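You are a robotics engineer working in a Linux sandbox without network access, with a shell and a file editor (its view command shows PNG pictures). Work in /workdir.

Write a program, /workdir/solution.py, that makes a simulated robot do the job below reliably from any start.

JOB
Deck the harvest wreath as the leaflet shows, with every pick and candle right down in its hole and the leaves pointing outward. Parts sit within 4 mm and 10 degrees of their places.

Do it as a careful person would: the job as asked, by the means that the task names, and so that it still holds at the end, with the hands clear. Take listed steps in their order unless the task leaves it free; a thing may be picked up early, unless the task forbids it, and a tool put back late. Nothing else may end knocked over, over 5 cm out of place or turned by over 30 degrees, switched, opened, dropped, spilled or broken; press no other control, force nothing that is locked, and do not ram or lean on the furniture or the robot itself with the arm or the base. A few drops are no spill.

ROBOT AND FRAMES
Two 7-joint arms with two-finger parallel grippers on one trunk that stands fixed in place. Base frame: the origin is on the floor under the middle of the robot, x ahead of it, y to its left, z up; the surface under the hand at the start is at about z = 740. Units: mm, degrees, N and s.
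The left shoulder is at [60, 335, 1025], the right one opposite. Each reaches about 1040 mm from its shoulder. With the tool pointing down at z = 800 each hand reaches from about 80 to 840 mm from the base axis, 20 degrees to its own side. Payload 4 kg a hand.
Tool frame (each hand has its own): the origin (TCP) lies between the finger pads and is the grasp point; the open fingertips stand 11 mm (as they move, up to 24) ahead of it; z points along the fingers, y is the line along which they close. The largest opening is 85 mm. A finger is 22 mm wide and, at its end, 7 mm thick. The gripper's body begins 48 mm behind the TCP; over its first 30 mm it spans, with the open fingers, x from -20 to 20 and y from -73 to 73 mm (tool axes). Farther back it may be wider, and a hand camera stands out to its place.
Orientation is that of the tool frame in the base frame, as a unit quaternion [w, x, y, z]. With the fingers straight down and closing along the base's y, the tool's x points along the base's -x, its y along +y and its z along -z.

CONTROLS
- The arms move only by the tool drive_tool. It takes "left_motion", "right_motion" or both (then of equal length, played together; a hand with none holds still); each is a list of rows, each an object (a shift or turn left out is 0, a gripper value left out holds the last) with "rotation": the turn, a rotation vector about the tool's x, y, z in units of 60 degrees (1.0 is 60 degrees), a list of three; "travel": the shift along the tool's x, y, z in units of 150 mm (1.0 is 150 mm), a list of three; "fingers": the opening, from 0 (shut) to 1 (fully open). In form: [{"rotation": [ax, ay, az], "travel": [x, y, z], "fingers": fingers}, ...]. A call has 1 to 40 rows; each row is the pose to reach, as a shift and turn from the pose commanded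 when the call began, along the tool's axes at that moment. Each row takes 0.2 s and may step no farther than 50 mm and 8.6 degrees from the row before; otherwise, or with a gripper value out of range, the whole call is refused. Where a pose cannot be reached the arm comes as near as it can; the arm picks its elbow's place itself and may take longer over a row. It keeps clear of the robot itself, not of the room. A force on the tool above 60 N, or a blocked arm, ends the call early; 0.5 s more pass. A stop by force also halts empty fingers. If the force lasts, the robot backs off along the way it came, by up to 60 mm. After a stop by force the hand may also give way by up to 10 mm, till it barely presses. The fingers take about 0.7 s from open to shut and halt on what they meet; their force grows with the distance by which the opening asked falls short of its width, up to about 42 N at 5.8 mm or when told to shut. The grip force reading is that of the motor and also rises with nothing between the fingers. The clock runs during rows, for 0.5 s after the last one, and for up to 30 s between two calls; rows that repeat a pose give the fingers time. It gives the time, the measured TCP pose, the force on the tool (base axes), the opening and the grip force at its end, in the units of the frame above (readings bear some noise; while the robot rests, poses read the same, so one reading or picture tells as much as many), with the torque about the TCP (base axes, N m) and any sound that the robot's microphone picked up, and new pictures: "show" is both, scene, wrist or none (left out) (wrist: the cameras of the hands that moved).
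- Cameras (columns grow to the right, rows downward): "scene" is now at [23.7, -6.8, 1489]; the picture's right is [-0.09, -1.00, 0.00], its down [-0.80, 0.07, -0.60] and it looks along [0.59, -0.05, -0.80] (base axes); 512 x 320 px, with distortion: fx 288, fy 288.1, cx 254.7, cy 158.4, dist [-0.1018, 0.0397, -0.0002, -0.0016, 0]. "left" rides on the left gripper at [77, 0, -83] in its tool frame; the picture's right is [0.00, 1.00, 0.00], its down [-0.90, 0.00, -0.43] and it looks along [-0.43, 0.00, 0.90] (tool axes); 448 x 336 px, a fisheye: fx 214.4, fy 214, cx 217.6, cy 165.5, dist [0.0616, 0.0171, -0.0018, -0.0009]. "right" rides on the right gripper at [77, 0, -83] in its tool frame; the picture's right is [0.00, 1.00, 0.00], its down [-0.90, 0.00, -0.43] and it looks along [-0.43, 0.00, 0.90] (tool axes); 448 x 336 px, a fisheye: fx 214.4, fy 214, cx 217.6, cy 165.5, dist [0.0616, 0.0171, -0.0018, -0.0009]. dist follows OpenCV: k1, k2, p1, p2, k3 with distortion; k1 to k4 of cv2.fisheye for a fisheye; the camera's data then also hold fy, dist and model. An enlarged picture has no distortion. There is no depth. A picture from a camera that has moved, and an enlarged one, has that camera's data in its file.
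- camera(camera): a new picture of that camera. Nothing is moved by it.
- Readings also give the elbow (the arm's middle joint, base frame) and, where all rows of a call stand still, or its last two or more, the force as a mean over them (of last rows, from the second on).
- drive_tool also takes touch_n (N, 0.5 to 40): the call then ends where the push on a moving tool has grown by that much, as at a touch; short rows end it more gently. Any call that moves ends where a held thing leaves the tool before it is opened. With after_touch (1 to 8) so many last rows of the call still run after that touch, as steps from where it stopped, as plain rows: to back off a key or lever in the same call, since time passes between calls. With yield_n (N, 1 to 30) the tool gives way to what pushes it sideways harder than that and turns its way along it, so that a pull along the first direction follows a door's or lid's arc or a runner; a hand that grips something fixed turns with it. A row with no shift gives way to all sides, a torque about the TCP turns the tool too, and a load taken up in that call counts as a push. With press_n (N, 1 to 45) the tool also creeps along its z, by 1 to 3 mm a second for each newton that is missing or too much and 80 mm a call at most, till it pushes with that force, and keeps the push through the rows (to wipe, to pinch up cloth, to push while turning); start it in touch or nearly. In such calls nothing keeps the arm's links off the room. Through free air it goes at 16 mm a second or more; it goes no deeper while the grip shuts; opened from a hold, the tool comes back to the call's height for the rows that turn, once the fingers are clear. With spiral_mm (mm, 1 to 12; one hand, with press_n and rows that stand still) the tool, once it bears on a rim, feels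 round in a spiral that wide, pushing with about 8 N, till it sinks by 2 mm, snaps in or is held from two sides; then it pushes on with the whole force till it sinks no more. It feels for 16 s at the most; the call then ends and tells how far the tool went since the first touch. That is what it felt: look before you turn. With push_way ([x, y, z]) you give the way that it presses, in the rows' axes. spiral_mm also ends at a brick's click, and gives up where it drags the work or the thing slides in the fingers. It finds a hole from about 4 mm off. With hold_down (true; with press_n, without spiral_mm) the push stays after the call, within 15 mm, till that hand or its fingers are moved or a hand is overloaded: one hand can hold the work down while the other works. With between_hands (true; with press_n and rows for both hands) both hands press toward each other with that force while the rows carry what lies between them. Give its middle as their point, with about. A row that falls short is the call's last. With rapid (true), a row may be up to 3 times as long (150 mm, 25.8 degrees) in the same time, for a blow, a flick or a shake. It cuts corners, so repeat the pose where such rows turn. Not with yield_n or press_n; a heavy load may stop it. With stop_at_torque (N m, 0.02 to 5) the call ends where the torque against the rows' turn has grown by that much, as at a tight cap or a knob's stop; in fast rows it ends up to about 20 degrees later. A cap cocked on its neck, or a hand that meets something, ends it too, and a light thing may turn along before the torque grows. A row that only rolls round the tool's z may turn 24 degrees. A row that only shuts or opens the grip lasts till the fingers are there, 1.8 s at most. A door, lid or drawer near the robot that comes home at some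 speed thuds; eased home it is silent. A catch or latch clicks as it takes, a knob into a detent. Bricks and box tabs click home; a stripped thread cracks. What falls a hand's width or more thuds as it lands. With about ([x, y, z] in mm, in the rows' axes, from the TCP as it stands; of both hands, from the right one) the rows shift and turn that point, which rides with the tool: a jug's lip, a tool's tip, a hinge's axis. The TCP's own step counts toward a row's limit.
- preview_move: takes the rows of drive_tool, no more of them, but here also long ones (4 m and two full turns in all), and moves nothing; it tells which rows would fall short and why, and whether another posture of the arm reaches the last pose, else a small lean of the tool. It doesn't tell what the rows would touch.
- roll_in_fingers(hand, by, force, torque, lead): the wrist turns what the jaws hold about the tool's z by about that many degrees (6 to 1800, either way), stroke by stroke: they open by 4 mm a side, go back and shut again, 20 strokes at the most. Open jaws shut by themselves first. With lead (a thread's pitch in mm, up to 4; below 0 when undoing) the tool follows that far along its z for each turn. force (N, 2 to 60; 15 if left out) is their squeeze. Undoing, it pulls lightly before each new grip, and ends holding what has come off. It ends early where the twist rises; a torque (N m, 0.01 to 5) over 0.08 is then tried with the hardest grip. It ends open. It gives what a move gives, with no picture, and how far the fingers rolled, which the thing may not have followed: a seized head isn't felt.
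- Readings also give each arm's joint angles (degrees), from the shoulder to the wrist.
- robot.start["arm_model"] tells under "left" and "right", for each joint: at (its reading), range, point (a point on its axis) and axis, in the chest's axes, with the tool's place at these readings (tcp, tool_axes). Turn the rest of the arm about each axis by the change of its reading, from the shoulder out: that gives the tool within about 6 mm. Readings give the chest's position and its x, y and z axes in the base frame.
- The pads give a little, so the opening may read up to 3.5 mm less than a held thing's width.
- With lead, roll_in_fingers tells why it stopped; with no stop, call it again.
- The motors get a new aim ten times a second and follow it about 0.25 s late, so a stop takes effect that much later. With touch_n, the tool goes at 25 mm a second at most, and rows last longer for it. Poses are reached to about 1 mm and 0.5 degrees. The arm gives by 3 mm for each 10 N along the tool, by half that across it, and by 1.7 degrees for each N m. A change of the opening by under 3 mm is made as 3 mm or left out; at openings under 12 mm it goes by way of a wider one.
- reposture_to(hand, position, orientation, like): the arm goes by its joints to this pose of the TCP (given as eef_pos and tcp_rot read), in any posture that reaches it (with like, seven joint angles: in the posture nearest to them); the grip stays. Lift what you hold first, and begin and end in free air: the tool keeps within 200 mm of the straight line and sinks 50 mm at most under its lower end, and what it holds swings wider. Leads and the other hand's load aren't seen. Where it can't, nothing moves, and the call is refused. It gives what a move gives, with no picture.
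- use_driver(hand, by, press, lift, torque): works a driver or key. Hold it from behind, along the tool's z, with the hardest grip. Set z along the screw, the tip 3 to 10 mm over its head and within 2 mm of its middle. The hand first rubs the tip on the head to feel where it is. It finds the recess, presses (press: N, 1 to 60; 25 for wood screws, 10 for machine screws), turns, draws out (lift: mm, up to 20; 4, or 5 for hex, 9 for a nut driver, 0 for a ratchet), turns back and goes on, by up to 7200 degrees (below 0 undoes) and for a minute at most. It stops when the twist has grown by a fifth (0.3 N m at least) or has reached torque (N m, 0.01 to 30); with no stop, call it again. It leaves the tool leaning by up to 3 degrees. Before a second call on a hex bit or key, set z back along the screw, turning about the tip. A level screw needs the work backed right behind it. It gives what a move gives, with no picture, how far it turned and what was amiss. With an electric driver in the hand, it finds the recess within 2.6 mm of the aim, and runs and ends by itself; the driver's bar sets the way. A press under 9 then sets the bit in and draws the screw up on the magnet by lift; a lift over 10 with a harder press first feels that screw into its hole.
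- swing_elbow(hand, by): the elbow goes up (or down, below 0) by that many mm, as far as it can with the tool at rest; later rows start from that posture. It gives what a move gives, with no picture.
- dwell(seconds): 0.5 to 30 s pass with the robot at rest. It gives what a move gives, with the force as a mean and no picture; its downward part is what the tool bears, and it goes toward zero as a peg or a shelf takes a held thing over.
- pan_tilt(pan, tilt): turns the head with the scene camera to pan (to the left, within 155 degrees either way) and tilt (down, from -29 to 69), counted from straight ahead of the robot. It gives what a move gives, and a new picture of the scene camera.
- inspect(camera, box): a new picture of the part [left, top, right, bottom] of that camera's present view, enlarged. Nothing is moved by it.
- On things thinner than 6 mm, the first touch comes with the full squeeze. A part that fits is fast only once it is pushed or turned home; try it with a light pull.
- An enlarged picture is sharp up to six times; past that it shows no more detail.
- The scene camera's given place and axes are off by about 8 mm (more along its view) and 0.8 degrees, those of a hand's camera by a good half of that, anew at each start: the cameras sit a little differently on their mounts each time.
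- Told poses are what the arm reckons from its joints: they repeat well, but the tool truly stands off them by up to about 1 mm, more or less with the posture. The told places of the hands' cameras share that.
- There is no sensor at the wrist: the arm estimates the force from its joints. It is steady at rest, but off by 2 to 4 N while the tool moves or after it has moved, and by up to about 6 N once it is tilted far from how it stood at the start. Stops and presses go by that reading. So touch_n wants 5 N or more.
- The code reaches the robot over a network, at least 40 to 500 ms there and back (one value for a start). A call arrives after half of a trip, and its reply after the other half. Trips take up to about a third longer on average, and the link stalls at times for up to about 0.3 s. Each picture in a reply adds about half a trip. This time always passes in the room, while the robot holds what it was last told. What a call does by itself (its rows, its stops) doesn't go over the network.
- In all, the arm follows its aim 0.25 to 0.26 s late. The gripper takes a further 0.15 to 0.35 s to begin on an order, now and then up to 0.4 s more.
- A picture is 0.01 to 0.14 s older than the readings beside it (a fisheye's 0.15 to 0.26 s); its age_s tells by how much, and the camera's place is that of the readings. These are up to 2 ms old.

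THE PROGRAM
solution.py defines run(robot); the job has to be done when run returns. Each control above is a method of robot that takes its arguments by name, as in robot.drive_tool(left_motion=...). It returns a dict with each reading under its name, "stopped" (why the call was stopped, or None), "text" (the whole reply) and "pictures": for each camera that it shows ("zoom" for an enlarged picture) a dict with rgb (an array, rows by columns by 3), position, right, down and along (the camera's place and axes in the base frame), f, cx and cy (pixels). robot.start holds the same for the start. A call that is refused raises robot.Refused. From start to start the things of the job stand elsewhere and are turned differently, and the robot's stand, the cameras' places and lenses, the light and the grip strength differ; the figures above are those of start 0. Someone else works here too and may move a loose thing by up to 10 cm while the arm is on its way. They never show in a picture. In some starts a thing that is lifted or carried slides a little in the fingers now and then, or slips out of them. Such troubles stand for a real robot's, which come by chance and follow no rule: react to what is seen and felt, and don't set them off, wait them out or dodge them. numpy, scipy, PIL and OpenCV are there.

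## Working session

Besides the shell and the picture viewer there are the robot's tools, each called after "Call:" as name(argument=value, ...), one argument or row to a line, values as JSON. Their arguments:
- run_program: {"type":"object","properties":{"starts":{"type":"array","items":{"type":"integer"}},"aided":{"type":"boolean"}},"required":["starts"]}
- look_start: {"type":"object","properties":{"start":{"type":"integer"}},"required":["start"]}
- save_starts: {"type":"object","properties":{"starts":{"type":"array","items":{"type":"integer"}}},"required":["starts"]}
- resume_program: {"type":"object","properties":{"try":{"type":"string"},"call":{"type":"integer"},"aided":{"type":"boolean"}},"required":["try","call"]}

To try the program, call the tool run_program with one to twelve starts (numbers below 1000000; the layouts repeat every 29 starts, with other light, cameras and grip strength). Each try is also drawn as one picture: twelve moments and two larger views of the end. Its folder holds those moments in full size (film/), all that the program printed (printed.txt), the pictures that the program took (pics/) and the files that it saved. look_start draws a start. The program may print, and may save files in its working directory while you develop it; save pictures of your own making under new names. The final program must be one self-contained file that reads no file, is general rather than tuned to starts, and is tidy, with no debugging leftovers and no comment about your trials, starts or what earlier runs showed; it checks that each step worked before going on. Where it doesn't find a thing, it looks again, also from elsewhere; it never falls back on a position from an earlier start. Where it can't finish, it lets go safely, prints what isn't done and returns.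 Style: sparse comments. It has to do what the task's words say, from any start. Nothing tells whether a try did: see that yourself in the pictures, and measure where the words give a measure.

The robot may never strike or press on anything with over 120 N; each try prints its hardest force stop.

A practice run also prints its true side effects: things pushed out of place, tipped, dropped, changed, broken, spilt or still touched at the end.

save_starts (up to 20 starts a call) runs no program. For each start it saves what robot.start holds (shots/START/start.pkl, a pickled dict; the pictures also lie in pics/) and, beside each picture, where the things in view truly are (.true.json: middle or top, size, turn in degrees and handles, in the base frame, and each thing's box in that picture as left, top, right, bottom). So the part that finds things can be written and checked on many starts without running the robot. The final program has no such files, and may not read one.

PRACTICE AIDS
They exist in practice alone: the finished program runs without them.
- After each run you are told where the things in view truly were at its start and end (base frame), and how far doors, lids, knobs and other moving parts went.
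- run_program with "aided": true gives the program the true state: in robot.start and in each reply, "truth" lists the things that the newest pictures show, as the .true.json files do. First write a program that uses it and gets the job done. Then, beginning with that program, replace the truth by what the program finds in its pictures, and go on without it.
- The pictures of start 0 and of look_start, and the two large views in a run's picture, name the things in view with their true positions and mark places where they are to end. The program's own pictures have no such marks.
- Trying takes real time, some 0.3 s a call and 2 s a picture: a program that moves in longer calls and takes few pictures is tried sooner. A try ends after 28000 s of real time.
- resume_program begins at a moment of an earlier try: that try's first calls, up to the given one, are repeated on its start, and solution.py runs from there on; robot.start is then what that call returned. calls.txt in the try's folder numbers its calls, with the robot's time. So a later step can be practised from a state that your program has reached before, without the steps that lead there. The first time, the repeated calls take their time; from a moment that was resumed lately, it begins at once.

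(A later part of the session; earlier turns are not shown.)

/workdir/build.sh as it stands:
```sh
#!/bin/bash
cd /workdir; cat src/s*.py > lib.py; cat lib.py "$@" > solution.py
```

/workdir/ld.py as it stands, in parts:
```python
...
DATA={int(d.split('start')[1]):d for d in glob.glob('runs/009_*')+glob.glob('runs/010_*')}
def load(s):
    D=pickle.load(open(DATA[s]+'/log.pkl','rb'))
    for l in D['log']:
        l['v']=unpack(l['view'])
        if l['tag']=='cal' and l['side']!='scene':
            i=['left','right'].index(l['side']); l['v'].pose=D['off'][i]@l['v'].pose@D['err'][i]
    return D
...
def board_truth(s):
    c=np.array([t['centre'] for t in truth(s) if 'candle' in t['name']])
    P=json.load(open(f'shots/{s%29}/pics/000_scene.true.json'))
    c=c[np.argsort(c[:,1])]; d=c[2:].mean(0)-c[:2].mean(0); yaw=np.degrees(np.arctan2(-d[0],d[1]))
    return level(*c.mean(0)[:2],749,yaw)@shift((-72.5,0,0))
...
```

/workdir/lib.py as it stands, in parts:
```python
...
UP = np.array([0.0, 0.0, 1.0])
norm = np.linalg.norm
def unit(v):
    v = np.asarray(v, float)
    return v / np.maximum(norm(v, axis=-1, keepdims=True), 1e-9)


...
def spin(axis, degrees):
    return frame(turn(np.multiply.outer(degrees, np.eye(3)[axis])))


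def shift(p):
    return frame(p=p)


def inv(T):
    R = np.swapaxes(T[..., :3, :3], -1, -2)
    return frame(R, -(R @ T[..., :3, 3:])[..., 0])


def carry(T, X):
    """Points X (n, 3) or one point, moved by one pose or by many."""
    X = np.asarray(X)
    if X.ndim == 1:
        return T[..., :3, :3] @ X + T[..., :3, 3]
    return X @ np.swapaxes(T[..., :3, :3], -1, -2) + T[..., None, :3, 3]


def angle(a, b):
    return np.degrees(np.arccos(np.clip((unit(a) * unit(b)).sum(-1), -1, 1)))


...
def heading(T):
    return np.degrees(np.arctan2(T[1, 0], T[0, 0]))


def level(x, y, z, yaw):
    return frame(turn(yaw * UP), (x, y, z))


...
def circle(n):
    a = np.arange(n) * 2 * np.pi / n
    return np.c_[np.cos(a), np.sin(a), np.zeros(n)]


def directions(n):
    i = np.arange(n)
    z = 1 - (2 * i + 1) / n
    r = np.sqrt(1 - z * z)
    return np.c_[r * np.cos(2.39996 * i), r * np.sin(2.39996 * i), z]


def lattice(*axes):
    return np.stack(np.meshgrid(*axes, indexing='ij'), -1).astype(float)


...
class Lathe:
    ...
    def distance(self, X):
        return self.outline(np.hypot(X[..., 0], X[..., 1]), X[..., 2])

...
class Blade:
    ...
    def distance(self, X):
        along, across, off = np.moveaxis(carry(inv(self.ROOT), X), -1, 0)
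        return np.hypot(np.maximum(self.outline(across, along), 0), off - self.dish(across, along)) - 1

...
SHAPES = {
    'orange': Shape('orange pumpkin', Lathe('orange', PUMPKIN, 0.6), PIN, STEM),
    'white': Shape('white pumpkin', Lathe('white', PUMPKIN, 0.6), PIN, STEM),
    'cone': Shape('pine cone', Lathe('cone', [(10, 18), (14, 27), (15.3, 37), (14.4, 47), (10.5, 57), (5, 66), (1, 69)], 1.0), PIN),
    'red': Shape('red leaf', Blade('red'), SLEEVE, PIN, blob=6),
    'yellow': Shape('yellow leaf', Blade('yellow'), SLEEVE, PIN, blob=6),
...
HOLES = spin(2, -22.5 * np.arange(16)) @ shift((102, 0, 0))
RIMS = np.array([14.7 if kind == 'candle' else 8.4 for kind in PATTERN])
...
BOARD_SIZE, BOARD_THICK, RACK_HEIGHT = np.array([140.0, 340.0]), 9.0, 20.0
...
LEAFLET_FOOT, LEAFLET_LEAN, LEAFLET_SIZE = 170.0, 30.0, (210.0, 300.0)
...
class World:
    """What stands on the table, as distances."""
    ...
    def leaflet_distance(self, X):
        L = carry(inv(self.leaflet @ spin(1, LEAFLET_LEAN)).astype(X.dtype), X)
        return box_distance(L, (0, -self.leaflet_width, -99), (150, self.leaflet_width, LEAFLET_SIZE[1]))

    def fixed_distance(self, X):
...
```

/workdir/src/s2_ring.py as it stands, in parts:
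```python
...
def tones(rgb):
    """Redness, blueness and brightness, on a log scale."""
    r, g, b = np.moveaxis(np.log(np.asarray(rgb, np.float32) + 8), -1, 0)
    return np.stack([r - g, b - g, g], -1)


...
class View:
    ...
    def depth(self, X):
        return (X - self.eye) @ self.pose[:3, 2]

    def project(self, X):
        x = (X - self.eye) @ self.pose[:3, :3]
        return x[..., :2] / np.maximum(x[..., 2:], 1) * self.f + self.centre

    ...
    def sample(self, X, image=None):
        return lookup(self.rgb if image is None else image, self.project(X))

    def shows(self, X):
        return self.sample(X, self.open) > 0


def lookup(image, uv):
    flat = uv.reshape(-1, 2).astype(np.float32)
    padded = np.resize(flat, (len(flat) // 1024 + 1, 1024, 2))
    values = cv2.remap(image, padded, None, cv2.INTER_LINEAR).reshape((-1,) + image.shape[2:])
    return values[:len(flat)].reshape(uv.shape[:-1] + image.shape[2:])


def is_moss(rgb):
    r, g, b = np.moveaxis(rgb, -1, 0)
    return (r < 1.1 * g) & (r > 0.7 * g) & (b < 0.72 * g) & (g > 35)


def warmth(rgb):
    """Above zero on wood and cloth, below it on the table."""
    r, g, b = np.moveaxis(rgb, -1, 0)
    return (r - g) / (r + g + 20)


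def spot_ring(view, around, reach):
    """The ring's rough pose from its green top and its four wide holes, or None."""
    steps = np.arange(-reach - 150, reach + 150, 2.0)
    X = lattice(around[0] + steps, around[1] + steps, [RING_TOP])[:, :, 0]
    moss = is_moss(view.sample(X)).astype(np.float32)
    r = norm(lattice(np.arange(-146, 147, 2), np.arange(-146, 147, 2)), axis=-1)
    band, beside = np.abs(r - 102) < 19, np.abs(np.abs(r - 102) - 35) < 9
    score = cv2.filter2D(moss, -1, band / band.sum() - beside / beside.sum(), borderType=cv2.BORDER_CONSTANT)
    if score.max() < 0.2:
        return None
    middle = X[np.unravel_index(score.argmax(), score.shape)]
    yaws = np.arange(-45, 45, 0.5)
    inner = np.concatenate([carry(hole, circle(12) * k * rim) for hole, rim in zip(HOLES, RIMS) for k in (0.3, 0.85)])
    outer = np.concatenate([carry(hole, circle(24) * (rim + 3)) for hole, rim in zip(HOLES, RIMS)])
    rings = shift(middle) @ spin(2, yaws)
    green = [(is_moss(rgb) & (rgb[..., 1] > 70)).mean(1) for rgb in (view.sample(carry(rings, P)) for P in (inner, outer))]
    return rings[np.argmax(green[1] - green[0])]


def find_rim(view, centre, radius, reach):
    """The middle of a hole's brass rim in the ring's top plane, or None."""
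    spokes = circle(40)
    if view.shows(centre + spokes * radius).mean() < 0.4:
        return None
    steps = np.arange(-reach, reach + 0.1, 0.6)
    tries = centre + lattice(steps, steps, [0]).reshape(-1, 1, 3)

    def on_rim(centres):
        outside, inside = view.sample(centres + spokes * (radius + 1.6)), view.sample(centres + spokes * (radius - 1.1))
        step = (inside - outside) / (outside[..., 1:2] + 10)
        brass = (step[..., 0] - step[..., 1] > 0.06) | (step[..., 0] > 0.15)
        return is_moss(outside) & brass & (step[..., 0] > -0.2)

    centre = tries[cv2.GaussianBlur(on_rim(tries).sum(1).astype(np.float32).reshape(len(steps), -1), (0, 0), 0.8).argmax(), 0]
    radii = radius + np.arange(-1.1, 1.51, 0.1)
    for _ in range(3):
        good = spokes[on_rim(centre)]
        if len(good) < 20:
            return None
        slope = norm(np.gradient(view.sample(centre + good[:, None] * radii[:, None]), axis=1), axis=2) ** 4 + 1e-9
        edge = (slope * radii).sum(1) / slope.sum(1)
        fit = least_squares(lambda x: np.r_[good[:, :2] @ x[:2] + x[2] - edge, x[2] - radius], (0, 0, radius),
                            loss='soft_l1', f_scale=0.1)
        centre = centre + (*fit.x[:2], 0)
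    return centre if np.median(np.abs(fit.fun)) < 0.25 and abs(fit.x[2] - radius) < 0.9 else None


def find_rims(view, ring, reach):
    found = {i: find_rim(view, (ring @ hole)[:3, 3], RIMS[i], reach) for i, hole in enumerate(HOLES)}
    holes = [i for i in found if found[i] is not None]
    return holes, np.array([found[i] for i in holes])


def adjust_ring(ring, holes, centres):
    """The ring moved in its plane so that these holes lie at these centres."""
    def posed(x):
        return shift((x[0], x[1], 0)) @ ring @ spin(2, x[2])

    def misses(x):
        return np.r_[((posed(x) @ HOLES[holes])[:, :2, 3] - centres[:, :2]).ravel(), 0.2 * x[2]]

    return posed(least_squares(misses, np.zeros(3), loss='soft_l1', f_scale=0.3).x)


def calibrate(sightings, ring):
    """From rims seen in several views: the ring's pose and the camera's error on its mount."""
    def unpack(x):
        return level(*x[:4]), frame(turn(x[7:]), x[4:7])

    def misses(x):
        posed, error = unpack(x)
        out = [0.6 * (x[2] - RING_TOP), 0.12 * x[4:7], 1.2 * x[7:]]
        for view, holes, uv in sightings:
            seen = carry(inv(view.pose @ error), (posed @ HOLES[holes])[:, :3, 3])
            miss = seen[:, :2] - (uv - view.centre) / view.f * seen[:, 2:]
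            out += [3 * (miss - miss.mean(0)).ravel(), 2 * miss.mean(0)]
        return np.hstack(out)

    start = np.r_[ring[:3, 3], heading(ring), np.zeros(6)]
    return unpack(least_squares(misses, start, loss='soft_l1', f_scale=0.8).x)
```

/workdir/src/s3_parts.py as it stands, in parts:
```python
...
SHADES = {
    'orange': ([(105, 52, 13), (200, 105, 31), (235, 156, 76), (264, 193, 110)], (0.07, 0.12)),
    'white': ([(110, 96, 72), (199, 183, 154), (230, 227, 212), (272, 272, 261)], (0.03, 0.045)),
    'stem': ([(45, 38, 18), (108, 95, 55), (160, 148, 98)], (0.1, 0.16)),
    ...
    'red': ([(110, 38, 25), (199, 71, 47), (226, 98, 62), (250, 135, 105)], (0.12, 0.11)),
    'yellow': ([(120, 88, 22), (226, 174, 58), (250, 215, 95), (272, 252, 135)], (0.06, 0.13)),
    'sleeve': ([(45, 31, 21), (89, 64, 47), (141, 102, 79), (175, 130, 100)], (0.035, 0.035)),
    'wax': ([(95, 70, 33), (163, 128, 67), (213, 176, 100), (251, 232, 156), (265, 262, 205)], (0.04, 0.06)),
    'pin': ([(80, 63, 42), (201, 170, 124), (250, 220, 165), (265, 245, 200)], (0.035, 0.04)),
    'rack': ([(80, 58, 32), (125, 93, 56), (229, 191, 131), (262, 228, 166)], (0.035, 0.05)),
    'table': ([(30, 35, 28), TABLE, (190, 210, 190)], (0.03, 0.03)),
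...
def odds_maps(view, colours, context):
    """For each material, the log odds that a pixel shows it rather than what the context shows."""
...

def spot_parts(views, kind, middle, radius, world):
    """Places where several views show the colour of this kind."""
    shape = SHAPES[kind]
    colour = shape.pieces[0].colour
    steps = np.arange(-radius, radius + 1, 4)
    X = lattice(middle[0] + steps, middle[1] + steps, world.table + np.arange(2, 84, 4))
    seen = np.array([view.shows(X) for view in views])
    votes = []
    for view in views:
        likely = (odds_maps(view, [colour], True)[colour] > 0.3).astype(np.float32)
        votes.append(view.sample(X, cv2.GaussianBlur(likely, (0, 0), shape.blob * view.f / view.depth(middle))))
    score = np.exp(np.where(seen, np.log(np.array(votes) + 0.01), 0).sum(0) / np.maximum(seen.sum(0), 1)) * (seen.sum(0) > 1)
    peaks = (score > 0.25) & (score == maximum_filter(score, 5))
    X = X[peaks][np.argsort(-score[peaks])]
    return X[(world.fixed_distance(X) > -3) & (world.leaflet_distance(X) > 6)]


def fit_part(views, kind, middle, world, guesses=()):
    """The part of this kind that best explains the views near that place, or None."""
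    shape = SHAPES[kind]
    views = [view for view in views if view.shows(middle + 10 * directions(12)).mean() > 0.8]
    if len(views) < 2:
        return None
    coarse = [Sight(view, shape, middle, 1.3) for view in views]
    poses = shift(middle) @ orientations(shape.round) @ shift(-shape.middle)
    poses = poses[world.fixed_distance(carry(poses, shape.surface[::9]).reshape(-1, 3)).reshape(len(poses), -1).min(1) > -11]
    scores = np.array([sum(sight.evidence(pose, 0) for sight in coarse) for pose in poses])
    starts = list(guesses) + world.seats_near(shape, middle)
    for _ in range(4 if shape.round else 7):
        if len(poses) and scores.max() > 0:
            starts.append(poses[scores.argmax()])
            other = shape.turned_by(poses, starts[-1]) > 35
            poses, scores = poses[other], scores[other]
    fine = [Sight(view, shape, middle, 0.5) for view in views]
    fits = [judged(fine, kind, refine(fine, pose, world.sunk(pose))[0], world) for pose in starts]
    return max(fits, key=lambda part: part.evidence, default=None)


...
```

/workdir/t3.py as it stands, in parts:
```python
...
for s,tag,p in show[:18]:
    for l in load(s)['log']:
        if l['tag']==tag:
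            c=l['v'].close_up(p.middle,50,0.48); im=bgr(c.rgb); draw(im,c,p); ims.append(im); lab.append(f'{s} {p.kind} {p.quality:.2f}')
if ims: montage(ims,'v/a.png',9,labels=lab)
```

View /workdir/v/a.png

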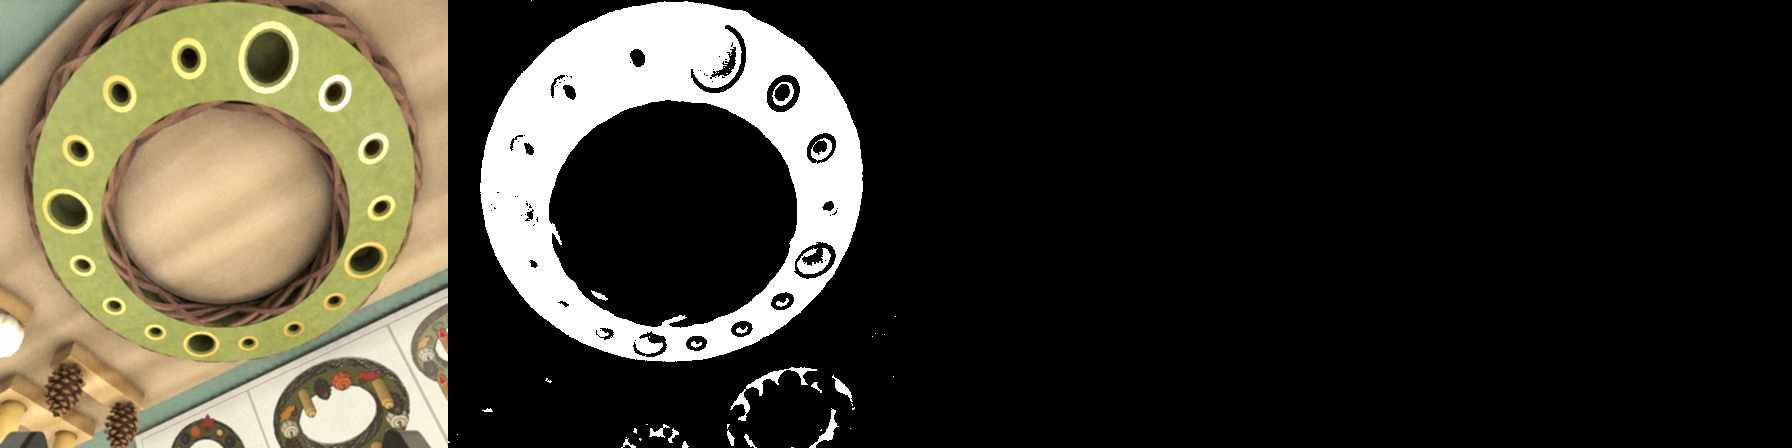

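```bash
cd /workdir
python3 - <<'EOF'
s=open('src/s2_ring.py').read()
old=s[s.index("def warmth(rgb):"):s.index("def find_rim(")]
new='''def spot_ring(view, around, reach):
    """The middle of the ring's green top, or None."""
    steps = np.arange(-reach - 150, reach + 150, 2.0)
    X = lattice(around[0] + steps, around[1] + steps, [around[2]])[:, :, 0]
    moss = is_moss(view.sample(X)).astype(np.float32)
    r = norm(lattice(np.arange(-146, 147, 2), np.arange(-146, 147, 2)), axis=-1)
    band, beside = np.abs(r - 102) < 19, np.abs(np.abs(r - 102) - 35) < 9
    score = cv2.filter2D(moss, -1, band / band.sum() - beside / beside.sum(), borderType=cv2.BORDER_CONSTANT)
    return X[np.unravel_index(score.argmax(), score.shape)] if score.max() > 0.2 else None


'''
s=s.replace(old,new)
old=s[s.index("def find_rims("):s.index("def adjust_ring(")]
new='''def find_rims(view, ring, holes, reach):
    found = {i: find_rim(view, (ring @ HOLES[i])[:3, 3], RIMS[i], reach) for i in holes}
    holes = [i for i in found if found[i] is not None]
    return holes, np.array([found[i] for i in holes])


def find_ring(view, ring, holes, reach):
    """Those of these empty holes that show in a view of the whole ring, and their middles."""
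    middle = spot_ring(view, ring[:3, 3], reach)
    if middle is None:
        return [], []
    rings = shift(middle) @ spin(2, heading(ring) + np.arange(-45, 45, 0.5))
    inner = np.concatenate([carry(HOLES[i], circle(12) * RIMS[i] * k) for i in holes for k in (0.15, 0.4)])
    light = view.sample(carry(rings, inner))[..., 1].mean(1)
    darkest = [i for i in np.argsort(light) if light[i] == light[max(i - 20, 0):i + 21].min()]
    return max((find_rims(view, rings[i], holes, 6) for i in darkest[:4]), key=lambda found: len(found[0]))


'''
s=s.replace(old,new)
s=s.replace("return unpack(least_squares(misses, start, loss='soft_l1', f_scale=0.8).x)","""start = least_squares(misses, start, loss='soft_l1').x
    return unpack(least_squares(misses, start, loss='cauchy', f_scale=1.5).x)""")
s=s.rstrip()+'''


def surfaces(view):
    """Masks of the table, of wood and of paper."""
    red, blue, light = np.moveaxis(tones(cv2.blur(view.rgb, (3, 3))), -1, 0)
    masks = (red < -0.04) & (blue > -0.3), (red > 0.06) & (red < 0.3) & (blue < -0.2), (red > -0.02) & (blue > -0.2) & (light > 4.8)
    return [(mask * view.open).astype(np.float32) for mask in masks]


def align(views, borders, pose, points, normals, thickness):
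    """The pose slid over the table till these edge points lie where each view's border map falls from 1 to -1."""
    for reach in (50, 20, 8, 5):
        P, N, s = carry(pose, points), normals @ pose[:3, :3].T, np.linspace(-reach, reach, 41)
        rows, offsets = [], []
        for view, border in zip(views, borders):
            edge = P - np.outer(((view.eye - P) * N).sum(1) > 0, thickness * UP)
            side = view.sample(edge[:, None] + N[:, None] * s[:, None], border)
            crossing = np.cumsum(side, 1).argmax(1)
            near = np.take_along_axis(side, np.clip(crossing[:, None] + (-6, -2, 3, 7), 0, 40), 1)
            good = near @ (1, 1, -1, -1) > 3
            rows.append(np.c_[normals[:, :2], np.cross(points, normals)[:, 2] * np.pi / 180][good])
            offsets.append(s[crossing[good]] + reach / 40)
        rows, offsets = np.concatenate(rows), np.concatenate(offsets)
        if len(rows) < 20:
            return None
        x = least_squares(lambda x: np.r_[rows @ x - offsets, 0.01 * x], np.zeros(3), loss='soft_l1', f_scale=0.5).x
        pose = pose @ level(x[0], x[1], 0, x[2])
    return pose


def find_board(views, board):
    borders = [wood - table for table, wood, _ in map(surfaces, views)]
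    (a, b), t = BOARD_SIZE, np.linspace(-0.95, 0.95, 40)[:, None]
    sides = [((a, 0, 0), (0, b, 0)), ((-a, 0, 0), (0, b, 0)), ((0, b, 0), (a, 0, 0)), ((0, -b, 0), (a, 0, 0))]
    points = np.concatenate([middle + t * along for middle, along in sides])
    return align(views, borders, board, points, np.repeat(unit([middle for middle, _ in sides]), 40, 0), BOARD_THICK)


def find_leaflet(views, leaflet):
    """The middle of the leaflet's foot, or None."""
    borders = [paper - table for table, _, paper in map(surfaces, views)]
    across = np.outer(np.arange(-320, 321, 4), (0, 1, 0))
    leaflet = align(views, borders, leaflet, across[20:-20:2], np.tile((-1, 0, 0), (len(across[20:-20:2]), 1)), 0)
    if leaflet is None:
        return None
    margin = carry(leaflet @ spin(1, LEAFLET_LEAN), across + 4 * UP)
    paper = np.sign(sum(view.sample(margin, border) for view, border in zip(views, borders)))
    return leaflet @ shift(across[np.convolve(paper, np.ones(int(LEAFLET_SIZE[0] / 2)), 'same').argmax()])


'''
open('src/s2_ring.py','w').write(s)

s=open('src/s3_parts.py').read()
old=s[s.index("def spot_parts("):s.index("    coarse = [Sight")]
new='''def spot_parts(views, kinds, world):
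    """For each kind, the places where several views show its colour, the likeliest first."""
    X = carry(world.board, lattice(np.arange(-480, 300, 5), np.arange(-640, 640, 5), np.arange(-6, 76, 5))).astype(np.float32)
    seen, votes = np.zeros(X.shape[:3], np.float32), np.zeros((len(kinds),) + X.shape[:3], np.float32)
    for view in views:
        shown = view.shows(X)
        if not shown.any():
            continue
        uv, scale = view.project(X[shown]), view.f / np.median(view.depth(X[shown]))
        maps = odds_maps(view, [SHAPES[kind].pieces[0].colour for kind in kinds], True)
        seen += shown
        for kind, odds, vote in zip(kinds, maps.values(), votes):
            vote[shown] += np.log(lookup(cv2.GaussianBlur((odds > 0.3).astype(np.float32), (0, 0), SHAPES[kind].blob * scale), uv) + 0.03)
    for kind, vote in zip(kinds, votes):
        score = np.exp(vote / np.maximum(seen, 1)) * (seen > 1)
        peaks = (score > 0.25) & (score == maximum_filter(score, 5))
        spots = X[peaks][np.argsort(-score[peaks])].astype(float)
        bulk = -SHAPES[kind].distance(SHAPES[kind].middle[None])[0]
        yield kind, spots[(world.fixed_distance(spots) > bulk - 7) & (world.leaflet_distance(spots) > 6)]


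def best_views(views, middle, radius):
    """Up to four views that show this ball whole, sharply and from different sides."""
    shown = {view: view.shows(middle + radius * directions(30)).mean() for view in views}
    left, chosen = [view for view in views if shown[view] > 0.55], []
    while left and len(chosen) < 4:
        def worth(view):
            apart = min([angle(view.eye - middle, other.eye - middle) for other in chosen] + [35])
            return shown[view] ** 4 * (apart + 8) * np.sqrt(view.f / view.depth(middle))
        chosen.append(max(left, key=worth))
        left.remove(chosen[-1])
    return [view for i, view in enumerate(chosen) if i < 2 or shown[view] > 0.8]


def fit_part(views, kind, middle, world, guesses=()):
    """The part of this kind that best explains the views near that place, or None."""
    shape = SHAPES[kind]
    views = best_views(views, middle, 0.8 * shape.radius)
    if len(views) < 2:
        return None
'''
s=s.replace(old,new)
s=s.replace("""    'yellow': ([(120, 88, 22), (226, 174, 58), (250, 215, 95), (272, 252, 135)], (0.06, 0.13)),""","""    'yellow': ([(120, 88, 22), (226, 174, 58), (250, 212, 85), (255, 248, 135)], (0.06, 0.13)),""")
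s=s.replace("(251, 232, 156), (265, 262, 205)","(250, 228, 145), (255, 254, 205)").replace("(272, 272, 261)","(255, 255, 250)").replace("(265, 245, 200)","(255, 245, 200)").replace("(264, 193, 110)","(255, 195, 115)").replace("(262, 228, 166)","(255, 228, 166), (255, 248, 190)")
open('src/s3_parts.py','w').write(s)
EOF
./build.sh
cat > t2.py <<'EOF'
from ld import *
import sys,time
from multiprocessing import Pool
np.set_printoptions(precision=1,suppress=True,linewidth=200)
def one(s):
    D=pickle.load(open(DATA[s]+'/log.pkl','rb')); rings=[]; V=[]
    for side in ('left','right'):
        S=[]; L=[l for l in D['log'] if l['side']==side]
        for l in L:
            l['v']=v=unpack(l['view'])
            if l['tag']=='cal':
                h,c=find_ring(v,D['ring'],range(16),40); S.append((v,h,v.project(c)))
            else: v.pose=inv(D['off'][side=='right'])@v.pose@inv(D['err'][side=='right'])
        r,e=calibrate(S,D['ring']); rings.append((r,e,L))
    ring=level(*(rings[0][0][:3,3]+rings[1][0][:3,3])/2,(heading(rings[0][0])+heading(rings[1][0]))/2)
    for r,e,L in rings:
        for l in L: l['v'].pose=shift(ring[:3,3]-r[:3,3])@l['v'].pose@e; V.append(l['v'])
    w=World(ring); t0=time.process_time()
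    w.board=find_board(V,w.board); w.leaflet=find_leaflet(V,w.board@shift((170,0,-9))); w.leaflet_width=215
    d=inv(board_truth(s))@w.board; f=inv(w.board)@w.leaflet; t1=time.process_time()
    out=[]
    for kind,C in spot_parts(V,list(SHAPES),w):
            for c in C[:10]:
                p=fit_part(V,kind,c,w)
                if p is None: continue
                p.shape=None; out.append((s,'',c,p))
    print(s,'board',d[:3,3],round(heading(d),2),'leaflet',f[:2,3],round(heading(f),1),'n',len(out),'t %.1f %.1f'%(t1-t0,time.process_time()-t1),flush=True)
    pickle.dump((V,w),open(f'/tmp/views{s}.pkl','wb'))
    return out
if __name__=='__main__':
    with Pool(2) as P: R=sum(P.map(one,list(map(int,sys.argv[1:])) or sorted(DATA)),[])
    pickle.dump(R,open('fits.pkl','wb'))
EOF
python3 - <<'EOF'
s=open('/workdir/t3.py').read()
s=s.replace("""    for l in load(s)['log']:
        if l['tag']==tag:
            c=l['v'].close_up""","""    for v in (best_views(pickle.load(open(f'/tmp/views{s}.pkl','rb'))[0],p.middle,20)*2)[:3]:
            c=v.close_up""")
open('/workdir/t3.py','w').write(s)
EOF
export OMP_NUM_THREADS=1 OPENBLAS_NUM_THREADS=1; time python3 t2.py; python3 t3.py
```

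```text
29 board [-0.   0.4  0.7] 0.07 leaflet [170.4 -12. ] 0.4 n 18 t 0.1 8.2
31 board [-0.  -0.1  0.6] 0.06 leaflet [166.3 -96. ] 1.8 n 19 t 0.1 9.3
30 board [-0.2  0.8  0.8] 0.03 leaflet [176.4  -8. ] 0.5 n 18 t 0.1 8.1
32 board [-0.1  0.5  0.6] 0.01 leaflet [172.4  20. ] -0.0 n 19 t 0.1 8.3
33 board [ 0.4  1.2 -0.1] 0.07 leaflet [174.5   0. ] -0.0 n 22 t 0.1 8.0
35 board [ 0.2 -0.5  0.3] -0.04 leaflet [175.3  -0. ] -0.1 n 18 t 0.1 9.3
34 board [0.2 1.  0.7] -0.03 leaflet [176.2  -4.1] 2.7 n 19 t 0.1 9.0
37 board [-0.1 -0.   0.8] 0.02 leaflet [174.4   0. ] 0.2 n 19 t 0.1 9.6
38 board [-0.7  0.   0.8] -0.05 leaflet [175.   8.] 0.4 n 19 t 0.1 8.9
40 board [ 0.6 -0.   1.1] -0.06 leaflet [167.8  -4. ] 0.5 n 19 t 0.1 10.2
39 board [ 0.9 -0.2  0.2] 0.02 leaflet [174.9   0. ] -0.0 n 19 t 0.1 9.9
51 board [-0.6  0.9  0.4] 0.1 leaflet [167.5   7.9] 0.8 n 17 t 0.1 8.9
54 board [ 0.3 -0.5 -0. ] -0.04 leaflet [171.2 -40. ] 2.1 n 20 t 0.1 7.9
56 board [-0.7  0.2 -0.2] 0.04 leaflet [174.5   0. ] -0.0 n 17 t 0.1 8.1
MISSED 34 red leaf pick [493.0, 284.0, 758.0] 55
MISSED 39 yellow leaf pick [628.0, 254.0, 763.0] 36
orange 28 pos 1.1/1.8 tilt 2.1/5.0 yaw 0.0/0.0 q min 0.80 ev min 1045 | false: [(0.55, 789)]
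white 28 pos 1.4/2.8 tilt 2.3/5.9 yaw 0.0/0.0 q min 0.78 ev min 1153 | false: [(0.44, 68), (0.48, 409)]
cone 56 pos 1.0/2.8 tilt 2.7/9.1 yaw 0.0/0.0 q min 0.59 ev min 792 | false: [(0.25, -568), (0.29, -448), (0.3, -437), (0.33, -392), (0.39, 364)]
red 27 pos 1.2/2.2 tilt 1.4/2.6 yaw 0.4/0.9 q min 0.74 ev min 1144 | false: [(0.23, 180), (0.31, 700)]
yellow 27 pos 0.9/1.5 tilt 0.9/2.2 yaw 0.3/1.4 q min 0.69 ev min 897 | false: [(0.32, 457), (0.44, 605)]
candle 56 pos 1.4/2.7 tilt 0.8/1.4 yaw 0.0/0.0 q min 0.78 ev min 818 | false: [(0.19, -13), (0.26, -768), (0.26, 145), (0.27, -14), (0.5, 138)]
37 cone [640.0, -205.0, 783.0] tilt 0 [-0.  -1.4 -0.2] +9 +0 q 0.78 n 4 sunk 20
56 cone [665.0, -157.0, 765.0] tilt 90 [ 0. -0.  0.] +0 +0 q 0.59 n 4 sunk 0
real	1m28.770s
user	2m37.497s
sys	0m1.398s
```

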